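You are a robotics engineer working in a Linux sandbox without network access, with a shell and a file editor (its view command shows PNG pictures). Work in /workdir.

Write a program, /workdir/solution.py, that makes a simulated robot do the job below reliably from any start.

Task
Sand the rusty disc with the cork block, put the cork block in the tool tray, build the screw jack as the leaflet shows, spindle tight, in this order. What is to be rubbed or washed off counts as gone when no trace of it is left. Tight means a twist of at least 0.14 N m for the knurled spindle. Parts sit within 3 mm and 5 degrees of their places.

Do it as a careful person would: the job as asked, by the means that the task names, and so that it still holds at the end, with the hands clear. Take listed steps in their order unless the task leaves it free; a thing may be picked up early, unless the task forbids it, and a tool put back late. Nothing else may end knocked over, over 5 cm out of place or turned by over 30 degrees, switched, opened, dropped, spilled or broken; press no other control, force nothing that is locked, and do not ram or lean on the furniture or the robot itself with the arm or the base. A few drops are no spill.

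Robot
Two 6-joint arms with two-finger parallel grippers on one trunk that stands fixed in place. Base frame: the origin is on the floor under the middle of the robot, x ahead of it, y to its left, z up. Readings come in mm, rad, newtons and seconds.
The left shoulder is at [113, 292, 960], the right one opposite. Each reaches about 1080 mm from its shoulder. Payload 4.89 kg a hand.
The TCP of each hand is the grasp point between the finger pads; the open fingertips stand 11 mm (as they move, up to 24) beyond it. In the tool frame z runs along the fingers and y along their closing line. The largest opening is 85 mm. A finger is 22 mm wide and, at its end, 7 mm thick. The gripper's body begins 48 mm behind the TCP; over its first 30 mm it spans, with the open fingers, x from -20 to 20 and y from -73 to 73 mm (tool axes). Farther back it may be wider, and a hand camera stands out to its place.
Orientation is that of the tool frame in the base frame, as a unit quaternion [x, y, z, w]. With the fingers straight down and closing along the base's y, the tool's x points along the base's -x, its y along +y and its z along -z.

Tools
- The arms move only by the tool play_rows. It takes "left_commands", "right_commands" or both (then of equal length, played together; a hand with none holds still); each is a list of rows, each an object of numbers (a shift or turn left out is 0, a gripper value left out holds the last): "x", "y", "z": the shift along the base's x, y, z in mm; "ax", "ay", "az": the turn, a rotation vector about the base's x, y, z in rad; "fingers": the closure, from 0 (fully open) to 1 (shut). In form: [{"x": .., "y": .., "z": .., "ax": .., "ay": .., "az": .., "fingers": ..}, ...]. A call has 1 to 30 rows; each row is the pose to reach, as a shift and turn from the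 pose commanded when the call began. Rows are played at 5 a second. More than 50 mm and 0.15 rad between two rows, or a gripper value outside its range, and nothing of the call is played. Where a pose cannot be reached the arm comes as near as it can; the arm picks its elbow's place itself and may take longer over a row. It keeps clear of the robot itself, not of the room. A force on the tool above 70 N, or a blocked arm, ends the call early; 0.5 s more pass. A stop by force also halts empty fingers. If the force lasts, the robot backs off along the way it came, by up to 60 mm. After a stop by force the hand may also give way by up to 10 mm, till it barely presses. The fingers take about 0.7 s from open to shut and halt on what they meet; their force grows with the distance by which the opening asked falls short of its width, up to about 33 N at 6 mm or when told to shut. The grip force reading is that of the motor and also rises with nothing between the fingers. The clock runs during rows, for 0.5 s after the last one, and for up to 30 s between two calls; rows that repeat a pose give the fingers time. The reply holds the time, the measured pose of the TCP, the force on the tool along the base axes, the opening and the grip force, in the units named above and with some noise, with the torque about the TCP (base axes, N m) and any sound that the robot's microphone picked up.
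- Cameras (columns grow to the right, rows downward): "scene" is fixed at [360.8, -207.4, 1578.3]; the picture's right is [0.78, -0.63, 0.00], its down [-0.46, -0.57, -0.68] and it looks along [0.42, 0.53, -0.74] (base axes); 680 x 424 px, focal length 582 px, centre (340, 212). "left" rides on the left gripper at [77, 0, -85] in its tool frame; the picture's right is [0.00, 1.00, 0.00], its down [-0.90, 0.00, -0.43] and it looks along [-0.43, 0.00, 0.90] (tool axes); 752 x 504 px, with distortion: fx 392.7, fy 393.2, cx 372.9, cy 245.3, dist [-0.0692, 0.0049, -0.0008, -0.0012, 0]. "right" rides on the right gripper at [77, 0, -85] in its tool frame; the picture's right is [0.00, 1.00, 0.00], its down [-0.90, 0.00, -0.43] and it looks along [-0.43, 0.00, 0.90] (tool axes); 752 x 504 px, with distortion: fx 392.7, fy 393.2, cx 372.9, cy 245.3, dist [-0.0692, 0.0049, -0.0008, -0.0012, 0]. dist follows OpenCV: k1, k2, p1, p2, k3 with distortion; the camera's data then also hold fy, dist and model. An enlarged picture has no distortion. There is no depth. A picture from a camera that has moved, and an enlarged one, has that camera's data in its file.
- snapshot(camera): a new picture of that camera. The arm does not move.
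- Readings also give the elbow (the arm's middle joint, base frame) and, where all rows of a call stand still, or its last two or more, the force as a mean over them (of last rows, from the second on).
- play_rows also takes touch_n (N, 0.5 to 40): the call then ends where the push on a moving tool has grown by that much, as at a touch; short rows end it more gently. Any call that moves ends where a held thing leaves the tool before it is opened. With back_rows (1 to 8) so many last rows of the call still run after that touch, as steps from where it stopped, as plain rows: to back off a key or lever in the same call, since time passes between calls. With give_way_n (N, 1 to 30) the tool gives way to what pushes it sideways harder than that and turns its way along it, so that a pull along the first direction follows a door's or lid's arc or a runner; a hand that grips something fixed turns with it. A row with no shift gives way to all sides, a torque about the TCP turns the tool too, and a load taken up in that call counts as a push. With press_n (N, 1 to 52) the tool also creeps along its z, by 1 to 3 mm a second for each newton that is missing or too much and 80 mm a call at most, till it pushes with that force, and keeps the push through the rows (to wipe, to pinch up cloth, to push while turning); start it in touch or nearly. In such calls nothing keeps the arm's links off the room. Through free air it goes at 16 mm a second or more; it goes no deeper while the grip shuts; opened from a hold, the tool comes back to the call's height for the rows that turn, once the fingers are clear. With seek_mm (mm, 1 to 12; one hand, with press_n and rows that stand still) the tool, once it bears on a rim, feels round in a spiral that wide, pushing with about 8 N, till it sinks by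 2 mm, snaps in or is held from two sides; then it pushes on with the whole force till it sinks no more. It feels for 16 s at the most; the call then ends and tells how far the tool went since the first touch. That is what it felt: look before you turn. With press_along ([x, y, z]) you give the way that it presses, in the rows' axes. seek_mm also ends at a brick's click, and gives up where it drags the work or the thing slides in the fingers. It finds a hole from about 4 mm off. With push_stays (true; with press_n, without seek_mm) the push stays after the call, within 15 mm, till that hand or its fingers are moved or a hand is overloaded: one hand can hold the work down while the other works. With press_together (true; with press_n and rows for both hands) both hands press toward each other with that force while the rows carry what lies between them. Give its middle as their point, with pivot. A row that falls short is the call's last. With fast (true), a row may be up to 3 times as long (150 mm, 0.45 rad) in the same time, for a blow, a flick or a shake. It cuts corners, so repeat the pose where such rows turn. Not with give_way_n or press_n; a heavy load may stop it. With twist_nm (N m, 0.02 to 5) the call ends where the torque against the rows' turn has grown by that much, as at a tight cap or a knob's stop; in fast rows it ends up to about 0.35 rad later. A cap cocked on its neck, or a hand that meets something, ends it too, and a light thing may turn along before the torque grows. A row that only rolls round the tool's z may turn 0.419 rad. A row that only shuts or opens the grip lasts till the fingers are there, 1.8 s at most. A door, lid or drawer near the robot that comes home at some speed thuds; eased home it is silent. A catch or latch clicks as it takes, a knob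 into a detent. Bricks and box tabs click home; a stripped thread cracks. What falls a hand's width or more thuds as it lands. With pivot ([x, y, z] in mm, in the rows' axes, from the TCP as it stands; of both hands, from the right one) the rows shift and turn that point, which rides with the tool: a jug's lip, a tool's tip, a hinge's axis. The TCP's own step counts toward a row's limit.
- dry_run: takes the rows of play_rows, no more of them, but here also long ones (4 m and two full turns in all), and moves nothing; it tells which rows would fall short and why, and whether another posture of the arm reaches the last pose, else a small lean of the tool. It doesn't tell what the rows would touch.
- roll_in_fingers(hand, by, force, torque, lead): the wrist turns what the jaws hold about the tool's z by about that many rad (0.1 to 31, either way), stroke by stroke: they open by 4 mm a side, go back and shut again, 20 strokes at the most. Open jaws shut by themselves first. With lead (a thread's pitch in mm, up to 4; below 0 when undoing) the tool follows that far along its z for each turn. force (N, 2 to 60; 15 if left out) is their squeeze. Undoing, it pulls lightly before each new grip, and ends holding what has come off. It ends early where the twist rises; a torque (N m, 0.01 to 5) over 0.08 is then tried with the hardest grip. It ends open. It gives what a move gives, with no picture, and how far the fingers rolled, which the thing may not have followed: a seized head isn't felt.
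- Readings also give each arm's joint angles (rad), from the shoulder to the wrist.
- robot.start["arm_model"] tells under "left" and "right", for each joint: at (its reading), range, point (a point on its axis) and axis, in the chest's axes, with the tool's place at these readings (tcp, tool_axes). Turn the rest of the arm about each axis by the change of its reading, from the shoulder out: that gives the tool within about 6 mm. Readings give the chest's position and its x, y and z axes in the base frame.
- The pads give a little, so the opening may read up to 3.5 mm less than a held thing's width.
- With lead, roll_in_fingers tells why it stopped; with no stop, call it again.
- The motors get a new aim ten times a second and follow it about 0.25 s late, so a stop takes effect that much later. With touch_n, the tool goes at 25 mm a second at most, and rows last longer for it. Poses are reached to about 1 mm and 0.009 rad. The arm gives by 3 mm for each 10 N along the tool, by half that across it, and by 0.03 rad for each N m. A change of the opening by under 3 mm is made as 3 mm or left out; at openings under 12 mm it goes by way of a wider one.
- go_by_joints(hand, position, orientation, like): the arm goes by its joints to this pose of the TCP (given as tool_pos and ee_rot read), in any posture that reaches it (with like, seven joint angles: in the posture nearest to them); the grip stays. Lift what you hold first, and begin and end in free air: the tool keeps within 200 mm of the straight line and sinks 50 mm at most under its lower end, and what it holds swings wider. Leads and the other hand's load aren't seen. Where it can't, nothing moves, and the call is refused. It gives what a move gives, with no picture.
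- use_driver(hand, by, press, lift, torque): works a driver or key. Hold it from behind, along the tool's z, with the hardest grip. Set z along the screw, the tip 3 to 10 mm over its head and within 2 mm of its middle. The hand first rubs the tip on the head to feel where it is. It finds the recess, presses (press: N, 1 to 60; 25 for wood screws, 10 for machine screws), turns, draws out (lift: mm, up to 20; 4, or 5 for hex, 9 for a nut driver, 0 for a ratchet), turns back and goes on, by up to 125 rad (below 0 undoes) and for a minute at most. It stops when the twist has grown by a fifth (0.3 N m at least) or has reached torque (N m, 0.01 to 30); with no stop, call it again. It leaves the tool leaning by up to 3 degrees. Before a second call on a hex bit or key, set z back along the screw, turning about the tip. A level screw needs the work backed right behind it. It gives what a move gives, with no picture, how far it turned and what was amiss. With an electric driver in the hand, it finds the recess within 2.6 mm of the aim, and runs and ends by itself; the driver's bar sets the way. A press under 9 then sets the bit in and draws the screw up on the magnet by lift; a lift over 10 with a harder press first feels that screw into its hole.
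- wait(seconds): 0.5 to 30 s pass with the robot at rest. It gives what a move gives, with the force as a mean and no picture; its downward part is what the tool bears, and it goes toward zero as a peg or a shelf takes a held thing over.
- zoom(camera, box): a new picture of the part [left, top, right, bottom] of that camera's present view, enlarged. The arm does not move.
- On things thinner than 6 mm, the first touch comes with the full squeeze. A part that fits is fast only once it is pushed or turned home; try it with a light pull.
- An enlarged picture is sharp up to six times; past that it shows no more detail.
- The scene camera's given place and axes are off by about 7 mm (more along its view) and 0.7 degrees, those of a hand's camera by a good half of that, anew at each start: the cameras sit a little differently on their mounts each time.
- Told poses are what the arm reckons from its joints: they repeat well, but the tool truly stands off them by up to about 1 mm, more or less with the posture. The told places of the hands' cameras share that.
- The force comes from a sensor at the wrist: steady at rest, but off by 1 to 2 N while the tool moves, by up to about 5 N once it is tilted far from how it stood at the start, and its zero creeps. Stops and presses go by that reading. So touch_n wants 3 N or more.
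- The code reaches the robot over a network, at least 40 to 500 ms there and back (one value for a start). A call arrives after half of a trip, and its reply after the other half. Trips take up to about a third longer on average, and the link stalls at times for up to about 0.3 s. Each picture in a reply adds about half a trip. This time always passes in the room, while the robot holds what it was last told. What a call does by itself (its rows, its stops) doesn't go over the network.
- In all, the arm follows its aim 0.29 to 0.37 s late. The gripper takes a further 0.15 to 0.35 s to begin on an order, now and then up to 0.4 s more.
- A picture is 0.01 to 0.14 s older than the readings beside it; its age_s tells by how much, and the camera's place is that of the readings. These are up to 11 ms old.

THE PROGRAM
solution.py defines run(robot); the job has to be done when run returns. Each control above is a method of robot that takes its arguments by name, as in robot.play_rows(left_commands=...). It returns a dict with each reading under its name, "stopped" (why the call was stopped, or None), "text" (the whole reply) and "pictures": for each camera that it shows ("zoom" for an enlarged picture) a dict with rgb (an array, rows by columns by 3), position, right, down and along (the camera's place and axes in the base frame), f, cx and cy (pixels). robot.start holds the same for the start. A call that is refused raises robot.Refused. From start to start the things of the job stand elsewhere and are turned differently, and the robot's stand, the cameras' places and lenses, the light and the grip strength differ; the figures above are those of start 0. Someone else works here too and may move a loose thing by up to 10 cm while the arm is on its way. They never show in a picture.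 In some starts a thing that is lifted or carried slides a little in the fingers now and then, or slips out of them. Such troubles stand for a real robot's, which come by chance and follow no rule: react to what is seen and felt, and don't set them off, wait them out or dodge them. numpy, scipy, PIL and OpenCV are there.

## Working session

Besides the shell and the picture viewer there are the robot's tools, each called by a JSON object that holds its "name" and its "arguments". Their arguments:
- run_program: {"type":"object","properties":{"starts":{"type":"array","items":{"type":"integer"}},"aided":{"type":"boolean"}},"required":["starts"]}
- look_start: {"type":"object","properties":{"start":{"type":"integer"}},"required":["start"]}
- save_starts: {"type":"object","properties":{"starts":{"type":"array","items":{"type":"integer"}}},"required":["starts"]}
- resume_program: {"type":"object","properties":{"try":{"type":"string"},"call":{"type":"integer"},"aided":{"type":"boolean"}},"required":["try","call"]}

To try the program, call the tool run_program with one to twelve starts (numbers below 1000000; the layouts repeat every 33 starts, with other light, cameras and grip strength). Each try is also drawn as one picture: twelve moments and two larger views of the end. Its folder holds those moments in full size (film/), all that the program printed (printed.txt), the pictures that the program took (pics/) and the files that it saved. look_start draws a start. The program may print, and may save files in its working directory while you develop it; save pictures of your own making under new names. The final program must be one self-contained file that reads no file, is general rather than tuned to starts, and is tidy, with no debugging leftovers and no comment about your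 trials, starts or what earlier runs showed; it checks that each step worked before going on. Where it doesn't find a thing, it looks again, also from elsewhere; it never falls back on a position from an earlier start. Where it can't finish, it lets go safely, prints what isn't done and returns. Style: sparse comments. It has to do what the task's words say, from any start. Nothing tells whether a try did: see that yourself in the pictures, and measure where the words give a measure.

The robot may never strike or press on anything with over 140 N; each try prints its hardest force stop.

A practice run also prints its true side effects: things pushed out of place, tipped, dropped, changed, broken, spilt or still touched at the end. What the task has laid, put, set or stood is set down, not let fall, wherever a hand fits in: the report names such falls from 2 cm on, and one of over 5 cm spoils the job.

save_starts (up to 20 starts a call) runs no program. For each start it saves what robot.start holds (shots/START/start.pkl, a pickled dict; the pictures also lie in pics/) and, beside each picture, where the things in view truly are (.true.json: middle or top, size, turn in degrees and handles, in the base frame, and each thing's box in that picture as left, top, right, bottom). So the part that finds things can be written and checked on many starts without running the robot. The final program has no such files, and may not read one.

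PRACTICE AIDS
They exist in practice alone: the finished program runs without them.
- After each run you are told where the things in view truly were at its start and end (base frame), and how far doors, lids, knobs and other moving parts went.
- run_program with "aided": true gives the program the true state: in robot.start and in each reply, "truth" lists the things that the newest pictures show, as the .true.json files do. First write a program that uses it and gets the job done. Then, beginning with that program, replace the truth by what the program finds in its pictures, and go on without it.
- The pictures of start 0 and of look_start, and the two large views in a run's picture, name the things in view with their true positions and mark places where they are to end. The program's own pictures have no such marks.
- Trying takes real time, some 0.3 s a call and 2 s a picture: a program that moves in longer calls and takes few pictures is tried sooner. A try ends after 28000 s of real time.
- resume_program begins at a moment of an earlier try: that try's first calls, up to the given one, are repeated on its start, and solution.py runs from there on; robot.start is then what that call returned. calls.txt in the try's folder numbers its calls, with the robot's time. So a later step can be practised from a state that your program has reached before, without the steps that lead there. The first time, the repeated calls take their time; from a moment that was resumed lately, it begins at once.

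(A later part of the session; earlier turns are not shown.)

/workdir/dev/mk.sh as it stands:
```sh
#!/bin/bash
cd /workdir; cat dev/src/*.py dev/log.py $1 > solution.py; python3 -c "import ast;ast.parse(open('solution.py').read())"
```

```bash
cd /workdir && cat dev/src/g_scene.py
```

```text
LOOSE = ("tray", "block", "saddle", "ring", "disc", "spindle")
AREA = lattice(196, 432, 4) + [-36, 92, 0]
OVERVIEW = [(-90, 230, 15), (-90, 30, 15), (-90, -170, 15)]

# For each part: what carries it, the height of its origin over that one's, and how deep it goes in or over.
SEATS = {"spindle": ("body", 84.0, 7.0), "ring": ("body", 97.5, 28.0), "saddle": ("body", 117.0, 17.0),
         "disc": ("saddle", 13.8, 3.0)}
THREAD_TRAVEL = 15.7

# The likeness from which a match is believed.
CREDIBLE = {"rack": 0.6, "tray": 0.65, "block": 0.65, "disc": 0.6, "ring": 0.6, "saddle": 0.6, "spindle": 0.42}


def leeway(name):
    """How far a first guess may be off; the rack and the tray always stand flat on the table."""
    return (5, 5, 0.2, 1e-4, 1e-4, 0.3) if name in ("rack", "tray") else (5, 5, 3, 0.15, 0.15, 0.3)


def squared_up(thing):
    """The pose with a slight tilt taken out, and with a round thing's y axis level."""
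    up = thing.axes[2]
    if abs(up).max() > 0.997 and (thing.name == "block" or abs(up).argmax() == 2):
        return thing.at(axes=thing.axes @ turn(np.cross(up.round(), up)))
    if thing.name == "block":
        return thing
    return thing.at(axes=lying(heading(thing.axis), np.arcsin(up[2])))


class Scene:
    """What is known of the bench, and the looking that keeps it up to date."""

    def __init__(self, robot):
        self.robot = robot
        self.arms = [Arm(robot, hand) for hand in ("left", "right")]
        self.mount, self.room, self.things = np.zeros(6), [], {}
        self.load, self.width, self.missing = None, 0.0, {}

    def others(self, name=None):
        return [thing for thing in self.things.values() if thing.name != name]

    def obstacles(self, name=None):
        return self.room + self.others(name)

    def held(self):
        return Thing(self.load.name, self.arm.position + self.arm.axes @ self.load.position,
                     self.arm.axes @ self.load.axes, self.load.shape)

    def check(self, stopped=None):
        if self.load is not None and self.arm.gap < self.width - 5:
            name, self.missing[self.load.name], self.load = self.load.name, self.held().position, None
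            raise Trouble(f"the {name} slipped out of the fingers")
        if stopped:
            raise Trouble("a move was stopped: " + stopped[:120])

    def travel(self, q, gap=None):
        path = None if q is None else self.arm.route(q, self.obstacles(), gap or self.arm.gap, self.load)
        if path is None:
            raise Trouble("there is no free way for the arm")
        self.check(self.arm.follow(path, gap))

    def snapshot(self):
        return View(self.robot.snapshot(camera=self.arm.hand)["pictures"][self.arm.hand], self.arm.gap, self.mount)

    def look(self, target, distance, spin=None, slant=0.0, row=-0.19):
        row = row if self.load is None else -0.42
        viewpoints = (self.arm.viewpoint(target, distance + more, spin, slant, row, self.obstacles(), self.load)
                      for more in (0, 40, 100))
        self.travel(next((q for q in viewpoints if q is not None), None), OPEN if self.load is None else None)
        view = self.snapshot()
        if self.load is not None:
            view.hide(self.held())
        return view

    def recalibrate(self, views):
        self.mount = calibrate([View(view.picture, view.gap) for view in views])
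        return [View(view.picture, view.gap, self.mount) for view in views]

    def take_arm(self, target):
        """Works with the arm nearest to the target from now on, and parks the other."""
        self.arm, idle = sorted(self.arms, key=lambda arm: np.linalg.norm(target - arm.kinematics.base))
        park = idle.kinematics.joints(idle.kinematics.base + [405, 110 * idle.kinematics.side, 170], tool_axes(0))
        self.check(idle.follow(idle.route(park, [], OPEN)))

    def find_body(self, aim):
        self.take_arm(aim)
        views = self.recalibrate([self.look(aim, *stand) for stand in
                                  ((480, -1.3, 0.15), (560, 0, 0.75), (420, 0, 0), (480, 1.3, 0.15))])
        grid = aim + lattice(360, 360, 8)
        stances = [(grid + UP * z, spins(4, np.pi / 2)) for z in range(-120, 121, 15)]
        score, body = scan("body", views, stances, spread=(10, 10, 20, 0.001, 0.001, 0.3), reach=9)
        return (body, views) if score > 0.55 else (None, views)

    def survey(self):
        scene = View(self.robot.start["pictures"]["scene"])
        sight = scene.frame[:, 2]
        aim = scene.eye + sight * (self.robot.start["chest position"][2] - 200 - scene.eye[2]) / sight[2]
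        aim[:2] *= min(1.0, 850 / np.hypot(*aim[:2]))
        for angle in (0, -0.35, 0.35, -0.7, 0.7):
            body, views = self.find_body(turn_z(angle) @ aim)
            if body and min(self.arms, key=lambda a: np.linalg.norm(body.position - a.kinematics.base)) is not self.arm:
                body, views = self.find_body(body.position)
            if body:
                break
        else:
            raise Trouble("the jack's body is not to be seen")
        score, holder = scan("holder", views, [(body.position + lattice(240, 240, 4), RESTS["holder"][0][1])], [body])
        if score < 0.4:
            raise Trouble("the disc's holder is not to be seen")
        body = body.at(axes=max(spins(4, axes=body.axes), key=lambda a: (body.position - holder.position) @ a[:, 1]))
        self.room = [Thing("room", body.position, body.axes, ROOM),
                     *[Thing("leaflet", body.place([45, y, 0]), body.axes @ LEAFLET_AXES, LEAFLET) for y in (-100, 100)]]
        self.things = {"body": body, "holder": holder}
        overview = [self.look(body.place(point), 380) for point in OVERVIEW]
        close = [self.look(body.place([-10, -45, 35]), 215, spin, slant)
                 for spin, slant in ((-1.6, 0.2), (0, 0.75), (0, 0), (1.6, 0.2), (2.9, 0.2))]
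        views = self.recalibrate(overview + close + views)
        for thing in (body, holder):
            stances = [(thing.position + lattice(12, 12, 3) + UP * z, [thing.axes]) for z in range(-15, 16, 3)]
            score, thing = scan(thing.name, views[:8], stances, self.others(thing.name), spread=(3, 3, 3, 1e-4, 1e-4, 0.1))
            LOG(thing.name, score, thing.position, self.mount)
            if score < 0.6:
                raise Trouble(f"the {thing.name} cannot be made out")
            self.things[thing.name] = thing
        body, holder = self.things["body"], self.things["holder"]
        score, leaflet = find_leaflet(views, body)
        LOG("leaflet", score, body.local(leaflet.position))
        self.room = [self.room[0].at(body.position, body.axes), *([leaflet] if score > 0.4 else self.room[1:])]
        self.things["disc"] = Thing("disc", holder.place([0, 0, 23.5]), holder.axes)
        for name in ("rack", "tray", "block", "saddle", "ring", "spindle"):
            self.find(name, first=views[:3])
        LOG("found", *[f"{n} {t.position.round(1)}" for n, t in self.things.items()])

    def stances(self, name, points, tumbled=True):
        """Where a thing may rest over these points: on the table, on something flat, or on the jack."""
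        ground = np.column_stack([points[:, :2], np.full(len(points), self.room[0].position[2])])
        floors, others = np.zeros(len(points)), self.others(name)
        for height, other in product((4, 20, 28, 35), others if name in HOLDS else []):
            floors[other.distance(ground + (height - 1) * UP) < 0] = height
        stances = []
        for height, turns in RESTS[name][:None if tumbled else 1]:
            positions = ground + np.outer(floors + height, UP)
            room = np.min([other.distance(positions) for other in [*others, *self.room[1:2]]], axis=0)
            stances.append((positions[room > min(height / 2, 10) - 3], turns))
        if name in SEATS and SEATS[name][0] in self.things:
            stances.append((self.seat(name).position + np.outer(np.arange(0, 32, 3), UP), spins(1)))
        return stances

    def seat(self, name):
        carrier, height, _ = SEATS[name]
        return Thing(name, self.things[carrier].place(height * UP), self.things["body"].axes)

    def sweeps(self, near, views):
        if views:
            yield views
        if near is not None:
            yield [self.look(np.r_[near[:2], self.room[0].position[2] + 15], 330, row=-0.1)]
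        if not views:
            yield [self.look(self.room[0].place(point), 380) for point in OVERVIEW]
        for x, slant, spin in ((-170, 0.45, 0), (-30, 0.1, None)):
            for y in (-230, -70, 90, 250, 400):
                yield [self.look(self.room[0].place([x, y, 15]), 270, spin, slant, row=-0.1)]

    def find(self, name, near=None, first=()):
        self.things.pop(name, None)
        self.missing[name] = near
        for views in self.sweeps(near, first):
            stances = self.stances(name, self.room[0].place(AREA), views is not first)
            score, thing = scan(name, views, stances, self.others(), spread=leeway(name))
            LOG("find", name, score, thing and thing.position, thing and thing.axes[2])
            if score > CREDIBLE[name] + 0.07 and len(views) > 1:
                self.note(thing, views)
            elif score < CREDIBLE[name] / 2 or not self.examine(thing):
                continue
            del self.missing[name]
            return
        raise Trouble(f"the {name} is not to be seen")

    def note(self, thing, views):
        thing = squared_up(thing)
        if abs(thing.axes[2]).max() > 0.9999:
            spread = (2, 2, leeway(thing.name)[2], 1e-4, 1e-4, 0.1)
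            thing = fit(thing, views, self.others(thing.name), spread, reach=2)
        self.things[thing.name] = thing

    def examine(self, thing):
        """Looks closely from two sides, and notes the thing if it is about where it is expected."""
        name, others = thing.name, self.others(thing.name)
        self.things[name] = thing
        spin = wrap(heading(-self.arm.axes[:, 0]) - heading(thing.position - self.arm.kinematics.base))
        views = [self.look(thing.position, 200, s, 0.4, row=-0.05) for s in (spin, spin - np.copysign(1.8, spin))]
        del self.things[name]
        found = fit(thing, views, others, leeway(name))
        score = likeness(found, views, others)
        if score < CREDIBLE[name] + 0.15:
            rival = scan(name, views, self.stances(name, thing.position + lattice(21, 21, 3)), others, spread=leeway(name))
            score, found = max((score, found), rival, key=lambda result: result[0])
        LOG("examine", name, score, found.position, found.position - thing.position, found.axes[2])
        if score > CREDIBLE[name]:
            self.note(found, views)
        return score > CREDIBLE[name]

    def confirm(self, thing):
        if not self.examine(thing):
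            self.find(thing.name, thing.position)

    def update(self, name, view, play=3.0):
        """Corrects a thing's pose from one view; False where the view shows that it is no longer there."""
        thing, others = self.things[name], self.others(name) + ([self.held()] if self.load else [])
        if len(visible_outline(view, thing, others)[0]) < 0.3 * len(thing.shape.edges):
            return True
        tilt = 1e-4 if abs(thing.axes[2]).max() > 0.9999 and name != "spindle" else 0.03
        found = fit(thing, [view], others, (play, play, 0.3, tilt, tilt, play / 40), reach=play + 1)
        score = likeness(found, [view], others)
        LOG("update", name, score, found.position - thing.position)
        if score < CREDIBLE.get(name, 0.6) - 0.12:
            return False
        self.things[name] = squared_up(found)
        return True
```

```bash
cd /workdir && cat dev/src/h_job.py dev/log.py; cat dev/t17.py
```

```text
STROKE = (18.0, 6.0)
TWIST = 0.25


class Job(Scene):
    def __init__(self, robot):
        super().__init__(robot)
        self.sanded = self.tight = False
        self.snags = []

    def planner(self, name=None):
        return Planner(self.arm, self.obstacles(name), self.snags)

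    def go_near(self, position, axes, gap=None):
        self.travel(self.arm.kinematics.joints(position, axes), gap)

    def recheck_load(self, view):
        """Measures how the thing sits in the fingers; it can slide and swivel only between the pads."""
        expected, axes, name = self.held(), self.arm.axes, self.load.name
        options = {"spread": (1.5, 0.15, 1.5, 0.01, 0.08, 0.01), "frame": axes}
        thing = fit(expected, [view], reach=3, **options)
        score = likeness(thing, [view])
        if score < CREDIBLE[name]:
            positions = expected.position + lattice(14, 14, 2) @ axes[:, [0, 2, 1]].T
            turns = [turn(axes[:, 1] * angle) @ expected.axes for angle in np.arange(-0.9, 0.91, 0.1)]
            score, thing = max((score, thing), scan(name, [view], [(positions, turns)], **options), key=lambda r: r[0])
        LOG("inhand", name, score, (thing.position - expected.position) @ axes, np.degrees(turn_between(expected.axes, thing.axes) @ axes))
        if score > CREDIBLE[name] - 0.25:
            self.load = Thing(name, (thing.position - self.arm.position) @ axes, axes.T @ thing.axes)

    def pick(self, name, errands, holds=HOLDS):
        """Takes a thing so that it can be brought to one goal of each errand; False where no hold serves."""
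        if self.load is not None:
            return True
        for attempt in range(4):
            plan = self.planner(name).choose(self.things[name], holds[name], [errand() for errand in errands])
            if plan is None:
                return False
            hold, pose, gap = plan
            position, axes = hand_for(hold.load, pose)
            self.go_near(position - STANDOFF * axes[:, 2], axes, gap)
            view = self.snapshot()
            watched = [n for n in LOOSE if n == name or (attempt == 0 and n in self.things and not self.on_jack(n))]
            moved = [n for n in watched if not self.update(n, view)]
            for other in moved:
                self.find(other, self.things[other].position)
            if not moved:
                break
        else:
            raise Trouble(f"the {name} is not where it was seen")
        thing = self.things[name]
        pose = min(alike(thing), key=lambda p: np.linalg.norm(turn_between(pose.axes, p.axes)))
        position, axes = hand_for(hold.load, pose)
        LOG("pick", name, "cost", hold.cost, "gap", gap, "z", axes[:, 2], "at", thing.position, thing.axis)
        self.missing[name] = thing.position
        self.snags.append((position, axes))
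        self.check(self.arm.line(position - 45 * axes[:, 2], axes))
        self.check(self.arm.line(position - 8 * axes[:, 2], axes, step=5, touch_n=6))
        self.check(self.arm.line(position, axes, step=3, rest=1, touch_n=6))
        self.arm.settle(position, axes)
        self.arm.grip(0)
        if abs(self.arm.gap - hold.width + 1) > 3.5:
            self.arm.grip(gap)
            raise Trouble(f"the fingers did not close on the {name}")
        del self.things[name], self.missing[name], self.snags[-1]
        self.width, self.load = hold.width, hold.load.at(hold.load.position + (position - self.arm.position) @ axes * [1, 0, 1])
        self.check(self.arm.line(position + 40 * UP, axes, step=10, rest=1))
        self.recheck_load(self.snapshot())
        return True

    def lower(self, errand, carrier=None):
        """Brings the held thing down on its goal until it touches; gives the goal and the hand's pose for it."""
        for _ in range(4):
            _, goal = self.planner().way_to_put(self.load, self.width, errand(), self.arm.q)
            if goal is None:
                raise Misheld(f"the {self.load.name} cannot be brought there as it is held")
            position, axes = hand_for(self.load, goal.pose)
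            self.go_near(position + (goal.entry + 28) * UP, axes)
            view = self.snapshot()
            self.recheck_load(view)
            if carrier and not self.update(carrier, view, 3.0 if carrier == "tray" else 0.5):
                if carrier == "tray":
                    self.find(carrier, self.things[carrier].position)
                    continue
            goal = min(errand(), key=lambda g: np.linalg.norm(g.pose.position - goal.pose.position)
                       + 100 * np.linalg.norm(turn_between(g.pose.axes, goal.pose.axes)))
            LOG("lower", self.load.name, "shift", hand_for(self.load, goal.pose)[0] - position, "z", axes[:, 2])
            if np.linalg.norm(turn_between(axes, hand_for(self.load, goal.pose)[1])) < 0.06:
                break
        position, axes = hand_for(self.load, goal.pose)
        above = position + (goal.entry + 5) * UP
        self.check(self.arm.line(above, axes, step=5, rest=1, touch_n=6))
        self.arm.settle(above, axes)
        self.arm.line(position - 7 * UP, axes, step=1.5, touch_n=5)
        self.check()
        LOG("touch", self.arm.position - position, self.arm.force)
        return goal, position, axes

    def release(self):
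        thing, self.load = self.held(), None
        self.things[thing.name], self.missing[thing.name] = thing, thing.position
        self.arm.grip(min(self.width + 12, OPEN))
        self.check(self.arm.line(self.arm.position - 50 * self.arm.axes[:, 2], step=10))
        del self.missing[thing.name]
        self.confirm(thing)

    def free_places(self, name):
        """Goals on the open table, from where the thing is easy to take again."""
        room, others, planner, sites, goals = self.room[0], self.others(name), self.planner(name), [], []
        near = self.things[name].position if name in self.things else self.held().position
        for point in room.place(lattice(50, 280, 25) + [-85, 100, 0]):
            space = min(other.distance(point + np.outer([5, 20, 40], UP)).min() for other in others)
            if space > 40:
                sites.append((np.linalg.norm(point - near) / 400 + max(70 - space, 0) / 15, point))
        for height, axes, cost, holds in LAYS[name]:
            options = (Goal(Thing(name, point + height * UP, spin), cost=cost + more)
                       for more, point in sorted(sites, key=lambda site: site[0]) for spin in spins(12, axes=axes))
            goals += islice((goal for goal in options if any(
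                way[0] < 1.2 for hold in holds for way in planner.ways_to_take(goal.pose, hold))), 80)
        return goals

    def set_down(self):
        name = self.load.name
        places = self.free_places(name)
        self.lower(lambda: places)
        self.release()

    def shift(self, name):
        """Moves a thing to a free place."""
        places = self.free_places(name)
        if not self.pick(name, [lambda: places], SHIFTS):
            return False
        self.set_down()
        return True

    def take(self, name, errands):
        """Takes a thing for the errands, after moving it or its neighbours where there is too little room."""
        for _ in range(4):
            if self.pick(name, errands):
                return
            if not any(self.shift(other) for other in self.in_the_way(name, errands)):
                break
        raise Trouble(f"there is no way to take the {name}")

    def in_the_way(self, name, errands):
        for other in ("spindle", "saddle", "ring", "block"):
            if other != name and other in self.things and not self.on_jack(other) and not (other == "block" and self.sanded):
                planner = Planner(self.arm, [thing for thing in self.obstacles(name) if thing.name != other])
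                if planner.choose(self.things[name], HOLDS[name], [errand() for errand in errands]):
                    yield other
        yield name

    def on_jack(self, name):
        offset = self.things["body"].local(self.things[name].position)
        return np.hypot(*offset[:2]) < 12 and offset[2] > 70

    def sanding_places(self):
        disc = self.things["disc"]
        sway = [(x, y, 0) for x, y in corners(STROKE[0] + 2, STROKE[1] + 2)]
        return [Goal(Thing("block", disc.position + 19.5 * UP, axes), sway=sway) for axes in spins(24, axes=disc.axes)]

    def tray_places(self):
        tray, goals = self.things["tray"], []
        for x, y, angle in product((0, -8, 8, -16, 16, -26, 26), (0, -7, 7, -14, 14), (0, 0.22, -0.22, 0.45, -0.45, 1.57)):
            feet = np.array([(*corner, 0) for corner in corners(40, 24)]) @ turn_z(angle).T + [x, y, 0]
            margin = ([59.8, 44.8] - abs(feet[:, :2])).min()
            goals += [Goal(Thing("block", tray.place([x, y, 20]), axes), cost=max(16 - margin, 0) / 10)
                      for axes in spins(2, axes=tray.axes @ turn_z(angle)) if margin > 4]
        return goals

    def warmth_of_disc(self, q):
        self.travel(q)
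        view, disc = self.snapshot(), self.things["disc"]
        points = disc.place(spots(np.arange(2, 23, 2.5), 3.5))
        return sample(cv2.GaussianBlur(view.chroma.sum(axis=2), (0, 0), 1.5), view.project(points))

    def rub(self, rounds):
        goal, position, axes = self.lower(self.sanding_places)
        if abs(self.arm.position[2] - position[2]) > 3.5:
            raise Trouble("the block did not come to rest on the disc")
        phases = np.arange(1, 31) * 2 * np.pi / 30
        offsets = np.column_stack([STROKE[0] * np.sin(5 * phases), STROKE[1] * np.sin(phases), 0 * phases])
        for _ in range(rounds):
            middle = np.r_[position[:2], self.arm.position[2]]
            self.check(self.arm.play([(middle + goal.pose.axes @ offset, axes) for offset in offsets],
                                     press_n=12, press_along=[0, 0, -1]))
        self.check(self.arm.line(position + 35 * UP, axes, step=10))

    def sand(self):
        if self.sanded:
            return
        self.take("block", [self.sanding_places, self.tray_places])
        q = self.arm.viewpoint(self.things["disc"].position, 230, None, 0.15, -0.36, self.obstacles(), self.load)
        before = None
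        for rounds in (3, 2, 2, 2, 3, 3, 3):
            self.rub(rounds)
            warmth = self.warmth_of_disc(q)
            LOG("rust", np.percentile(warmth, [5, 50, 95, 100]), before is not None and np.percentile(before - warmth, [5, 50, 95, 100]))
            if before is not None and np.median(warmth) < 0.3 and np.percentile(before - warmth, 95) < 0.03:
                self.sanded = True
                return
            before = warmth
        raise Trouble("the rust does not come off")

    def stowed(self):
        if "block" not in self.things:
            return False
        block = self.things["block"]
        feet = self.things["tray"].local(block.place([(x, y, -16) for x, y in corners(40, 24)]))
        LOG("stowed?", feet.mean(axis=0), abs(feet - 4 * UP).max(axis=0))
        return (abs(feet - 4 * UP) < [62, 47, 4]).all()

    def stow(self):
        if not self.stowed():
            self.take("block", [self.tray_places])
            self.lower(self.tray_places, "tray")
            self.release()
            if not self.stowed():
                raise Trouble("the block does not lie in the tray")

    def seated(self, name):
        if name not in self.things:
            return False
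        thing = self.things[name]
        offset = thing.position - self.seat(name).position
        LOG("seated?", name, offset, np.degrees(np.arccos(min(1,thing.axis[2]))))
        return np.hypot(*offset[:2]) < 1.8 and abs(offset[2]) < 2.5 and thing.axis[2] > 0.997

    def insert(self, name, above=0.0):
        carrier, _, entry = SEATS[name]

        def places():
            seat = self.seat(name)
            return [Goal(pose, entry) for pose in alike(seat.at(seat.position + above * UP))]

        self.take(name, [places])
        _, position, axes = self.lower(places, carrier)
        if self.arm.position[2] - position[2] > 2.6:
            self.arm.play([(self.arm.position, self.arm.axes)] * 4, press_n=9, seek_mm=3, press_along=[0, 0, -1])
            self.check()
            LOG("seek", self.arm.position - position, self.arm.force)
            if self.arm.position[2] - position[2] > 2.6:
                raise Trouble(f"the {name} did not go into its place")
        self.release()

    def screw(self):
        if self.tight:
            return
        if "spindle" not in self.things or not self.on_jack("spindle"):
            self.insert("spindle", THREAD_TRAVEL)
        if not self.on_jack("spindle"):
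            raise Trouble("the spindle does not stand in the body")
        spindle, seat = self.things["spindle"], self.seat("spindle")
        hold = next(top_holds("spindle", 40, -5))
        ways = self.planner("spindle").ways_to_take(seat.at(np.r_[seat.position[:2], spindle.position[2]]), hold)
        _, _, pose, gap = min(ways, key=lambda way: way[0])
        position, axes = hand_for(hold.load, pose)
        self.go_near(position + 50 * UP, axes, gap)
        self.check(self.arm.line(position, axes, step=5, rest=1, touch_n=6))
        self.arm.settle(position, axes)
        for _ in range(3):
            reply = self.arm.note(self.robot.roll_in_fingers(hand=self.arm.hand, by=31, lead=4, torque=TWIST))
            LOG("roll", reply["stopped"], reply.get("fingers rolled"), self.arm.position - position)
            if reply["stopped"]:
                break
        self.check(self.arm.line(self.arm.position + 55 * UP, step=10))
        self.confirm(spindle.at(np.r_[seat.position[:2], spindle.position[2] + self.arm.position[2] - 55 - position[2]]))
        self.tight = "torque asked" in (reply["stopped"] or "") and self.seated("spindle")
        if not self.tight:
            raise Trouble("the spindle is not home and tight")

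    def stack(self, name):
        if not self.seated(name):
            self.insert(name)
            if not self.seated(name):
                raise Trouble(f"the {name} does not sit in its place")

    def review(self):
        for name in ("tray", "block", "disc"):
            self.confirm(self.things[name])
        self.stow()
        self.stack("disc")

    def back_off(self):
        """Rises clear of whatever the hand is at."""
        way = UP if self.load is not None else -self.arm.axes[:, 2]
        if self.load is None and self.arm.gap < 10:
            self.arm.grip(20)
        if self.room and clearance(self.arm.spheres(self.arm.q, self.arm.gap, self.load), self.obstacles()) < 25:
            self.arm.line(self.arm.position + 45 * way, step=10)

    def attempt(self, step):
        for _ in range(6):
            try:
                self.check()
                for name, near in list(self.missing.items()):
                    self.find(name, near)
                try:
                    step()
                except Misheld:
                    self.set_down()
                    raise
                return True
            except (Trouble, self.robot.Refused) as trouble:
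                print("Trying again:", trouble)
                self.back_off()
        return False

    def withdraw(self):
        if self.load is not None:
            self.missing = {}
            self.attempt(lambda: self.load is None or self.set_down())
        if self.room and self.load is None:
            self.missing = {}
            self.attempt(lambda: self.look(self.room[0].place([-60, 0, 15]), 400))


def run(robot):
    job = Job(robot)
    steps = [("find the things", job.survey),
             ("sand the disc", job.sand),
             ("put the block in the tray", job.stow),
             ("screw the spindle in tight", job.screw),
             ("put the ring on the spindle", lambda: job.stack("ring")),
             ("put the saddle on the spindle", lambda: job.stack("saddle")),
             ("lay the disc in the saddle", lambda: job.stack("disc")),
             ("check the result", job.review)]
    while steps and job.attempt(steps[0][1]):
        LOG("done", steps[0][0])
        steps.pop(0)
    job.withdraw()
    print("Not done: " + "; ".join(title for title, _ in steps) if steps else "The job is done.")


def LOG(*a):
    def f(x):
        if isinstance(x, np.ndarray): return np.array2string(x, precision=2, suppress_small=True)
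        if isinstance(x, float): return f"{x:.2f}"
        return str(x)
    for name in ("log.txt", "trace.txt"):
        with open(name, "a") as o: print(f"[{NCALL[0]}]", *map(f, a), file=o)
NCALL = [0]
JOBS = []
_run = run
_init = Job.__init__
def _init2(self, robot):
    _init(self, robot); JOBS.append(self)
Job.__init__ = _init2
def _state():
    j = JOBS[0]
    t = lambda x: x and (x.name, x.position, x.axes)
    return dict(things={n: t(x) for n, x in j.things.items()}, room=[t(x) for x in j.room], load=t(j.load), mount=j.mount,
                hand=j.arm.hand, pos=j.arm.position, axes=j.arm.axes, q=j.arm.q, gap=j.arm.gap, width=j.width)
def run(robot):
    import traceback, builtins, pickle, os, time
    os.makedirs("s", exist_ok=True)
    t0 = time.process_time()
    class P:
        def __getattr__(s, k):
            v = getattr(robot, k)
            if k in ("start", "Refused"): return v
            def g(*a, **kw):
                NCALL[0] += 1
                r = v(*a, **kw)
                h = JOBS[0].arm.hand
                with open("trace.txt", "a") as o:
                    print(f"[{NCALL[0]}]", k, {a: (len(b) if a.endswith("commands") else b) for a, b in kw.items()}, f"cpu {time.process_time()-t0:.0f}",
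                          *[r.get(x) for x in ("t", h + "_tool_pos", h + "_contact_force", h + "_ft_torque", h + "_finger_gap", "sound") if x in r],
                          [l for l in r["text"].split("\n") if l.startswith(("stopped", "sound", "heard", "felt", "note"))] or "", file=o)
                if r.get("pictures") and k in ("snapshot", "zoom"):
                    p = dict(next(iter(r["pictures"].values()))); rgb = np.asarray(p.pop("rgb"), np.uint8)
                    cv2.imwrite(f"s/{NCALL[0]:03d}.png", rgb[..., ::-1])
                    pickle.dump((p, _state()), open(f"s/{NCALL[0]:03d}.pkl", "wb"))
                return r
            return g
    global print
    def print(*a, **k):
        if "file" not in k: LOG("PRINT", *a)
        builtins.print(*a, **k)
    try: _run(P())
    except Exception:
        LOG(traceback.format_exc()); builtins.print(traceback.format_exc()[-500:])
    LOG("cpu", time.process_time() - t0)
from S import *
d='/workdir/runs/016_start13/s'
class R:
    def __init__(s,st): s.start=st
J=Job(R(start(13))); st=shot(d,112)[1]; J.things=st['things']; J.room=st['room']
for name,h0,ax in (('block',16,DOWN),('block',24,turn([np.pi/2,0,0])),('block',40,lying(1)),('saddle',14,DOWN),('saddle',19.7,lying(1,.71)),('saddle',29,lying(2)),('ring',16,lying(1)),('ring',16,lying(4)),('spindle',31,np.eye(3))):
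    old=J.things[name]; J.things[name]=Thing(name,J.room[0].place([-130,-30,h0]),ax); print(name)
    if name!='block': J.things['block']=J.tray_places()[0].pose
    for i in range(4):
        er=[J.tray_places(),J.sanding_places()] if name=='block' else [[Goal(p,SEATS[name][2]) for p in alike(J.seat(name).at(J.seat(name).position+15*UP*(name=='spindle')))]]
        t0=time.time(); p=J.planner(name).choose(J.things[name],HOLDS[name],er)
        if p: print('  direct',p and hand_for(p[0].load,p[1])[1][:,2]); break
        pl=J.free_places(name); p=J.planner(name).choose(J.things[name],SHIFTS[name],[pl])
        if not p: print('  FAIL'); break
        h,pose,gap=p
        c,g=J.planner(name).way_to_put(h.load,h.width,pl,J.arm.q); print('  ',hand_for(h.load,pose)[1][:,2],hand_for(h.load,g.pose)[1][:,2],c,g.pose.position,g.pose.axes[2],time.time()-t0); J.things[name]=g.pose
        if name=='saddle' and abs(g.pose.axis[2]-.36)<.05: J.things[name]=Thing(name,g.pose.position-6*UP,lying(heading(g.pose.axis),.71))
    J.things[name]=old
```

```bash
cd /workdir && dev/mk.sh && cat dev/par.sh && timeout 500 dev/par.sh dev/t9.py 2>&1 | tail -30
```

```text
#!/bin/bash
python3 $1 0 1 2 3 4 5 6 7 8 9 10 11 > dev/a.txt 2>&1 & python3 $1 12 13 14 15 17 18 19 20 23 27 31 32 > dev/b.txt 2>&1; wait; cat dev/a.txt dev/b.txt
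 0 body 0.79 1.0 hol 0.75 6s [ 75. -60.] | blo NONE shift spi w40 g56 4s | spi NONE shift spi w40 g56 2s | rin c0.0 l0 g16 0s | sad c0.0 l0 g16 0s | dis c0.0 l0 g16 0s
 1 body 0.79 0.8 hol 0.83 6s [ 75. -63.] | blo c0.0 l0 g16 0s | spi NONE shift spi w40 g56 2s | rin c0.0 l0 g16 0s | sad c0.0 l0 g16 0s | dis c0.0 l0 g16 0s
 2 body 0.82 0.6 hol 0.81 6s [87. 40.] | blo c0.0 l0 g16 0s | spi c0.0 l45 g16 0s | rin c0.0 l0 g16 0s | sad c0.0 l0 g16 0s | dis c0.0 l0 g16 0s
 3 body 0.83 0.4 hol 0.82 6s [ 63. -12.] | blo c0.0 l0 g16 0s | spi NONE shift spi w16 g32 2s | rin c0.0 l0 g16 0s | sad c0.0 l0 g16 0s | dis c0.0 l0 g16 0s
 4 body 0.82 1.9 hol 0.83 6s [ 78. -17.] | blo c0.0 l0 g16 0s | spi c0.0 l21 g16 0s | rin c0.0 l0 g16 0s | sad c0.0 l0 g16 0s | dis c0.0 l0 g16 0s
 5 body 0.82 0.8 hol 0.81 6s [ 67. -44.] | blo c0.8 l0 g16 0s | spi c0.0 l46 g16 0s | rin c0.0 l0 g16 0s | sad c0.0 l0 g16 0s | dis c0.0 l0 g16 0s
 6 body 0.78 0.8 hol 0.82 6s [ 59. -80.] | blo c0.0 l0 g16 0s | spi NONE shift spi w40 g56 2s | rin c0.0 l0 g16 0s | sad c0.0 l0 g16 0s | dis c0.0 l0 g16 0s
 7 body 0.84 0.3 hol 0.84 6s [63. 44.] | blo c0.0 l0 g16 0s | spi NONE shift spi w16 g32 2s | rin c0.0 l0 g16 0s | sad c0.0 l0 g16 0s | dis c0.0 l0 g16 0s
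 8 body 0.81 0.8 hol 0.82 6s [79. 28.] | blo c1.5 l22 g16 1s | spi NONE shift spi w16 g32 2s | rin c0.8 l11 g16 0s | sad c2.2 l32 g16 0s | dis c0.0 l0 g16 0s
 9 body 0.85 1.9 hol 0.85 6s [ 58. -35.] | blo c0.0 l0 g16 0s | spi c0.3 l37 g16 0s | rin c0.0 l0 g16 0s | sad c0.0 l0 g16 0s | dis c0.0 l0 g16 0s
10 body 0.78 1.6 hol 0.81 6s [75. 63.] | blo c0.0 l0 g16 0s | spi NONE shift spi w16 g32 2s | rin c0.0 l0 g16 0s | sad c0.0 l0 g16 0s | dis c0.0 l0 g16 0s
11 body 0.79 2.0 hol 0.85 6s [66. 19.] | blo c0.0 l0 g16 0s | spi c0.3 l36 g16 0s | rin c0.0 l0 g16 0s | sad c0.0 l0 g16 0s | dis c0.0 l0 g16 0s
12 body 0.83 0.4 hol 0.84 6s [ 67. -20.] | blo c0.0 l0 g16 0s | spi NONE shift spi w16 g32 2s | rin c0.0 l0 g16 0s | sad c0.0 l0 g16 0s | dis c0.0 l0 g16 0s
13 body 0.84 2.1 hol 0.81 6s [60. 50.] | blo c1.5 l22 g16 1s | spi NONE shift spi w40 g56 2s | rin c0.0 l0 g16 0s | sad c0.0 l0 g16 0s | dis c0.0 l0 g16 0s
14 body 0.83 1.2 hol 0.85 6s [75. 15.] | blo c0.0 l0 g16 0s | spi c0.0 l22 g16 0s | rin c0.0 l0 g16 0s | sad c0.0 l0 g16 0s | dis c0.0 l0 g16 0s
15 body 0.83 1.7 hol 0.82 6s [ 62. -40.] | blo c0.0 l0 g16 0s | spi c1.1 l20 g16 0s | rin c0.0 l0 g16 0s | sad c0.0 l0 g16 0s | dis c0.0 l0 g16 0s
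17 body 0.74 1.1 hol 0.85 6s [ 74. -25.] | blo c0.8 l11 g16 0s | spi c0.0 l45 g16 0s | rin c0.0 l0 g16 0s | sad c0.0 l0 g16 0s | dis c0.0 l0 g16 0s
18 body 0.82 0.7 hol 0.78 6s [ 59. -20.] | blo c0.0 l0 g16 0s | spi c0.0 l45 g16 0s | rin c0.0 l0 g16 0s | sad c0.0 l0 g16 0s | dis c0.0 l0 g16 0s
19 body 0.77 0.2 hol 0.82 6s [ 63. -56.] | blo c0.0 l0 g16 0s | spi NONE shift spi w16 g32 2s | rin c0.0 l0 g16 0s | sad c0.0 l0 g16 0s | dis c0.0 l0 g16 0s
20 body 0.78 1.7 hol 0.80 6s [75. 27.] | blo c0.0 l0 g16 0s | spi NONE shift spi w16 g32 3s | rin c0.0 l0 g16 0s | sad c0.0 l0 g16 0s | dis c0.0 l0 g16 0s
23 body 0.82 1.3 hol 0.84 6s [59. 39.] | blo c0.0 l0 g16 0s | spi c0.0 l21 g16 0s | rin c0.0 l0 g16 0s | sad c0.0 l0 g16 0s | dis c0.0 l0 g16 0s
27 body 0.83 1.5 hol 0.81 6s [ 58. -48.] | blo c0.0 l0 g16 0s | spi NONE shift spi w40 g56 2s | rin c0.0 l0 g16 0s | sad c0.0 l0 g16 0s | dis c0.0 l0 g16 0s
31 body 0.77 0.6 hol 0.77 6s [75. 48.] | blo c0.0 l0 g16 0s | spi NONE shift spi w12 g28 2s | rin c0.0 l0 g16 0s | sad c0.0 l0 g16 0s | dis c0.0 l0 g16 0s
32 body 0.81 1.1 hol 0.86 6s [74.  1.] | blo c0.0 l0 g16 0s | spi c0.3 l39 g16 0s | rin c0.0 l0 g16 0s | sad c0.0 l0 g16 0s | dis c0.0 l0 g16 0s
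```

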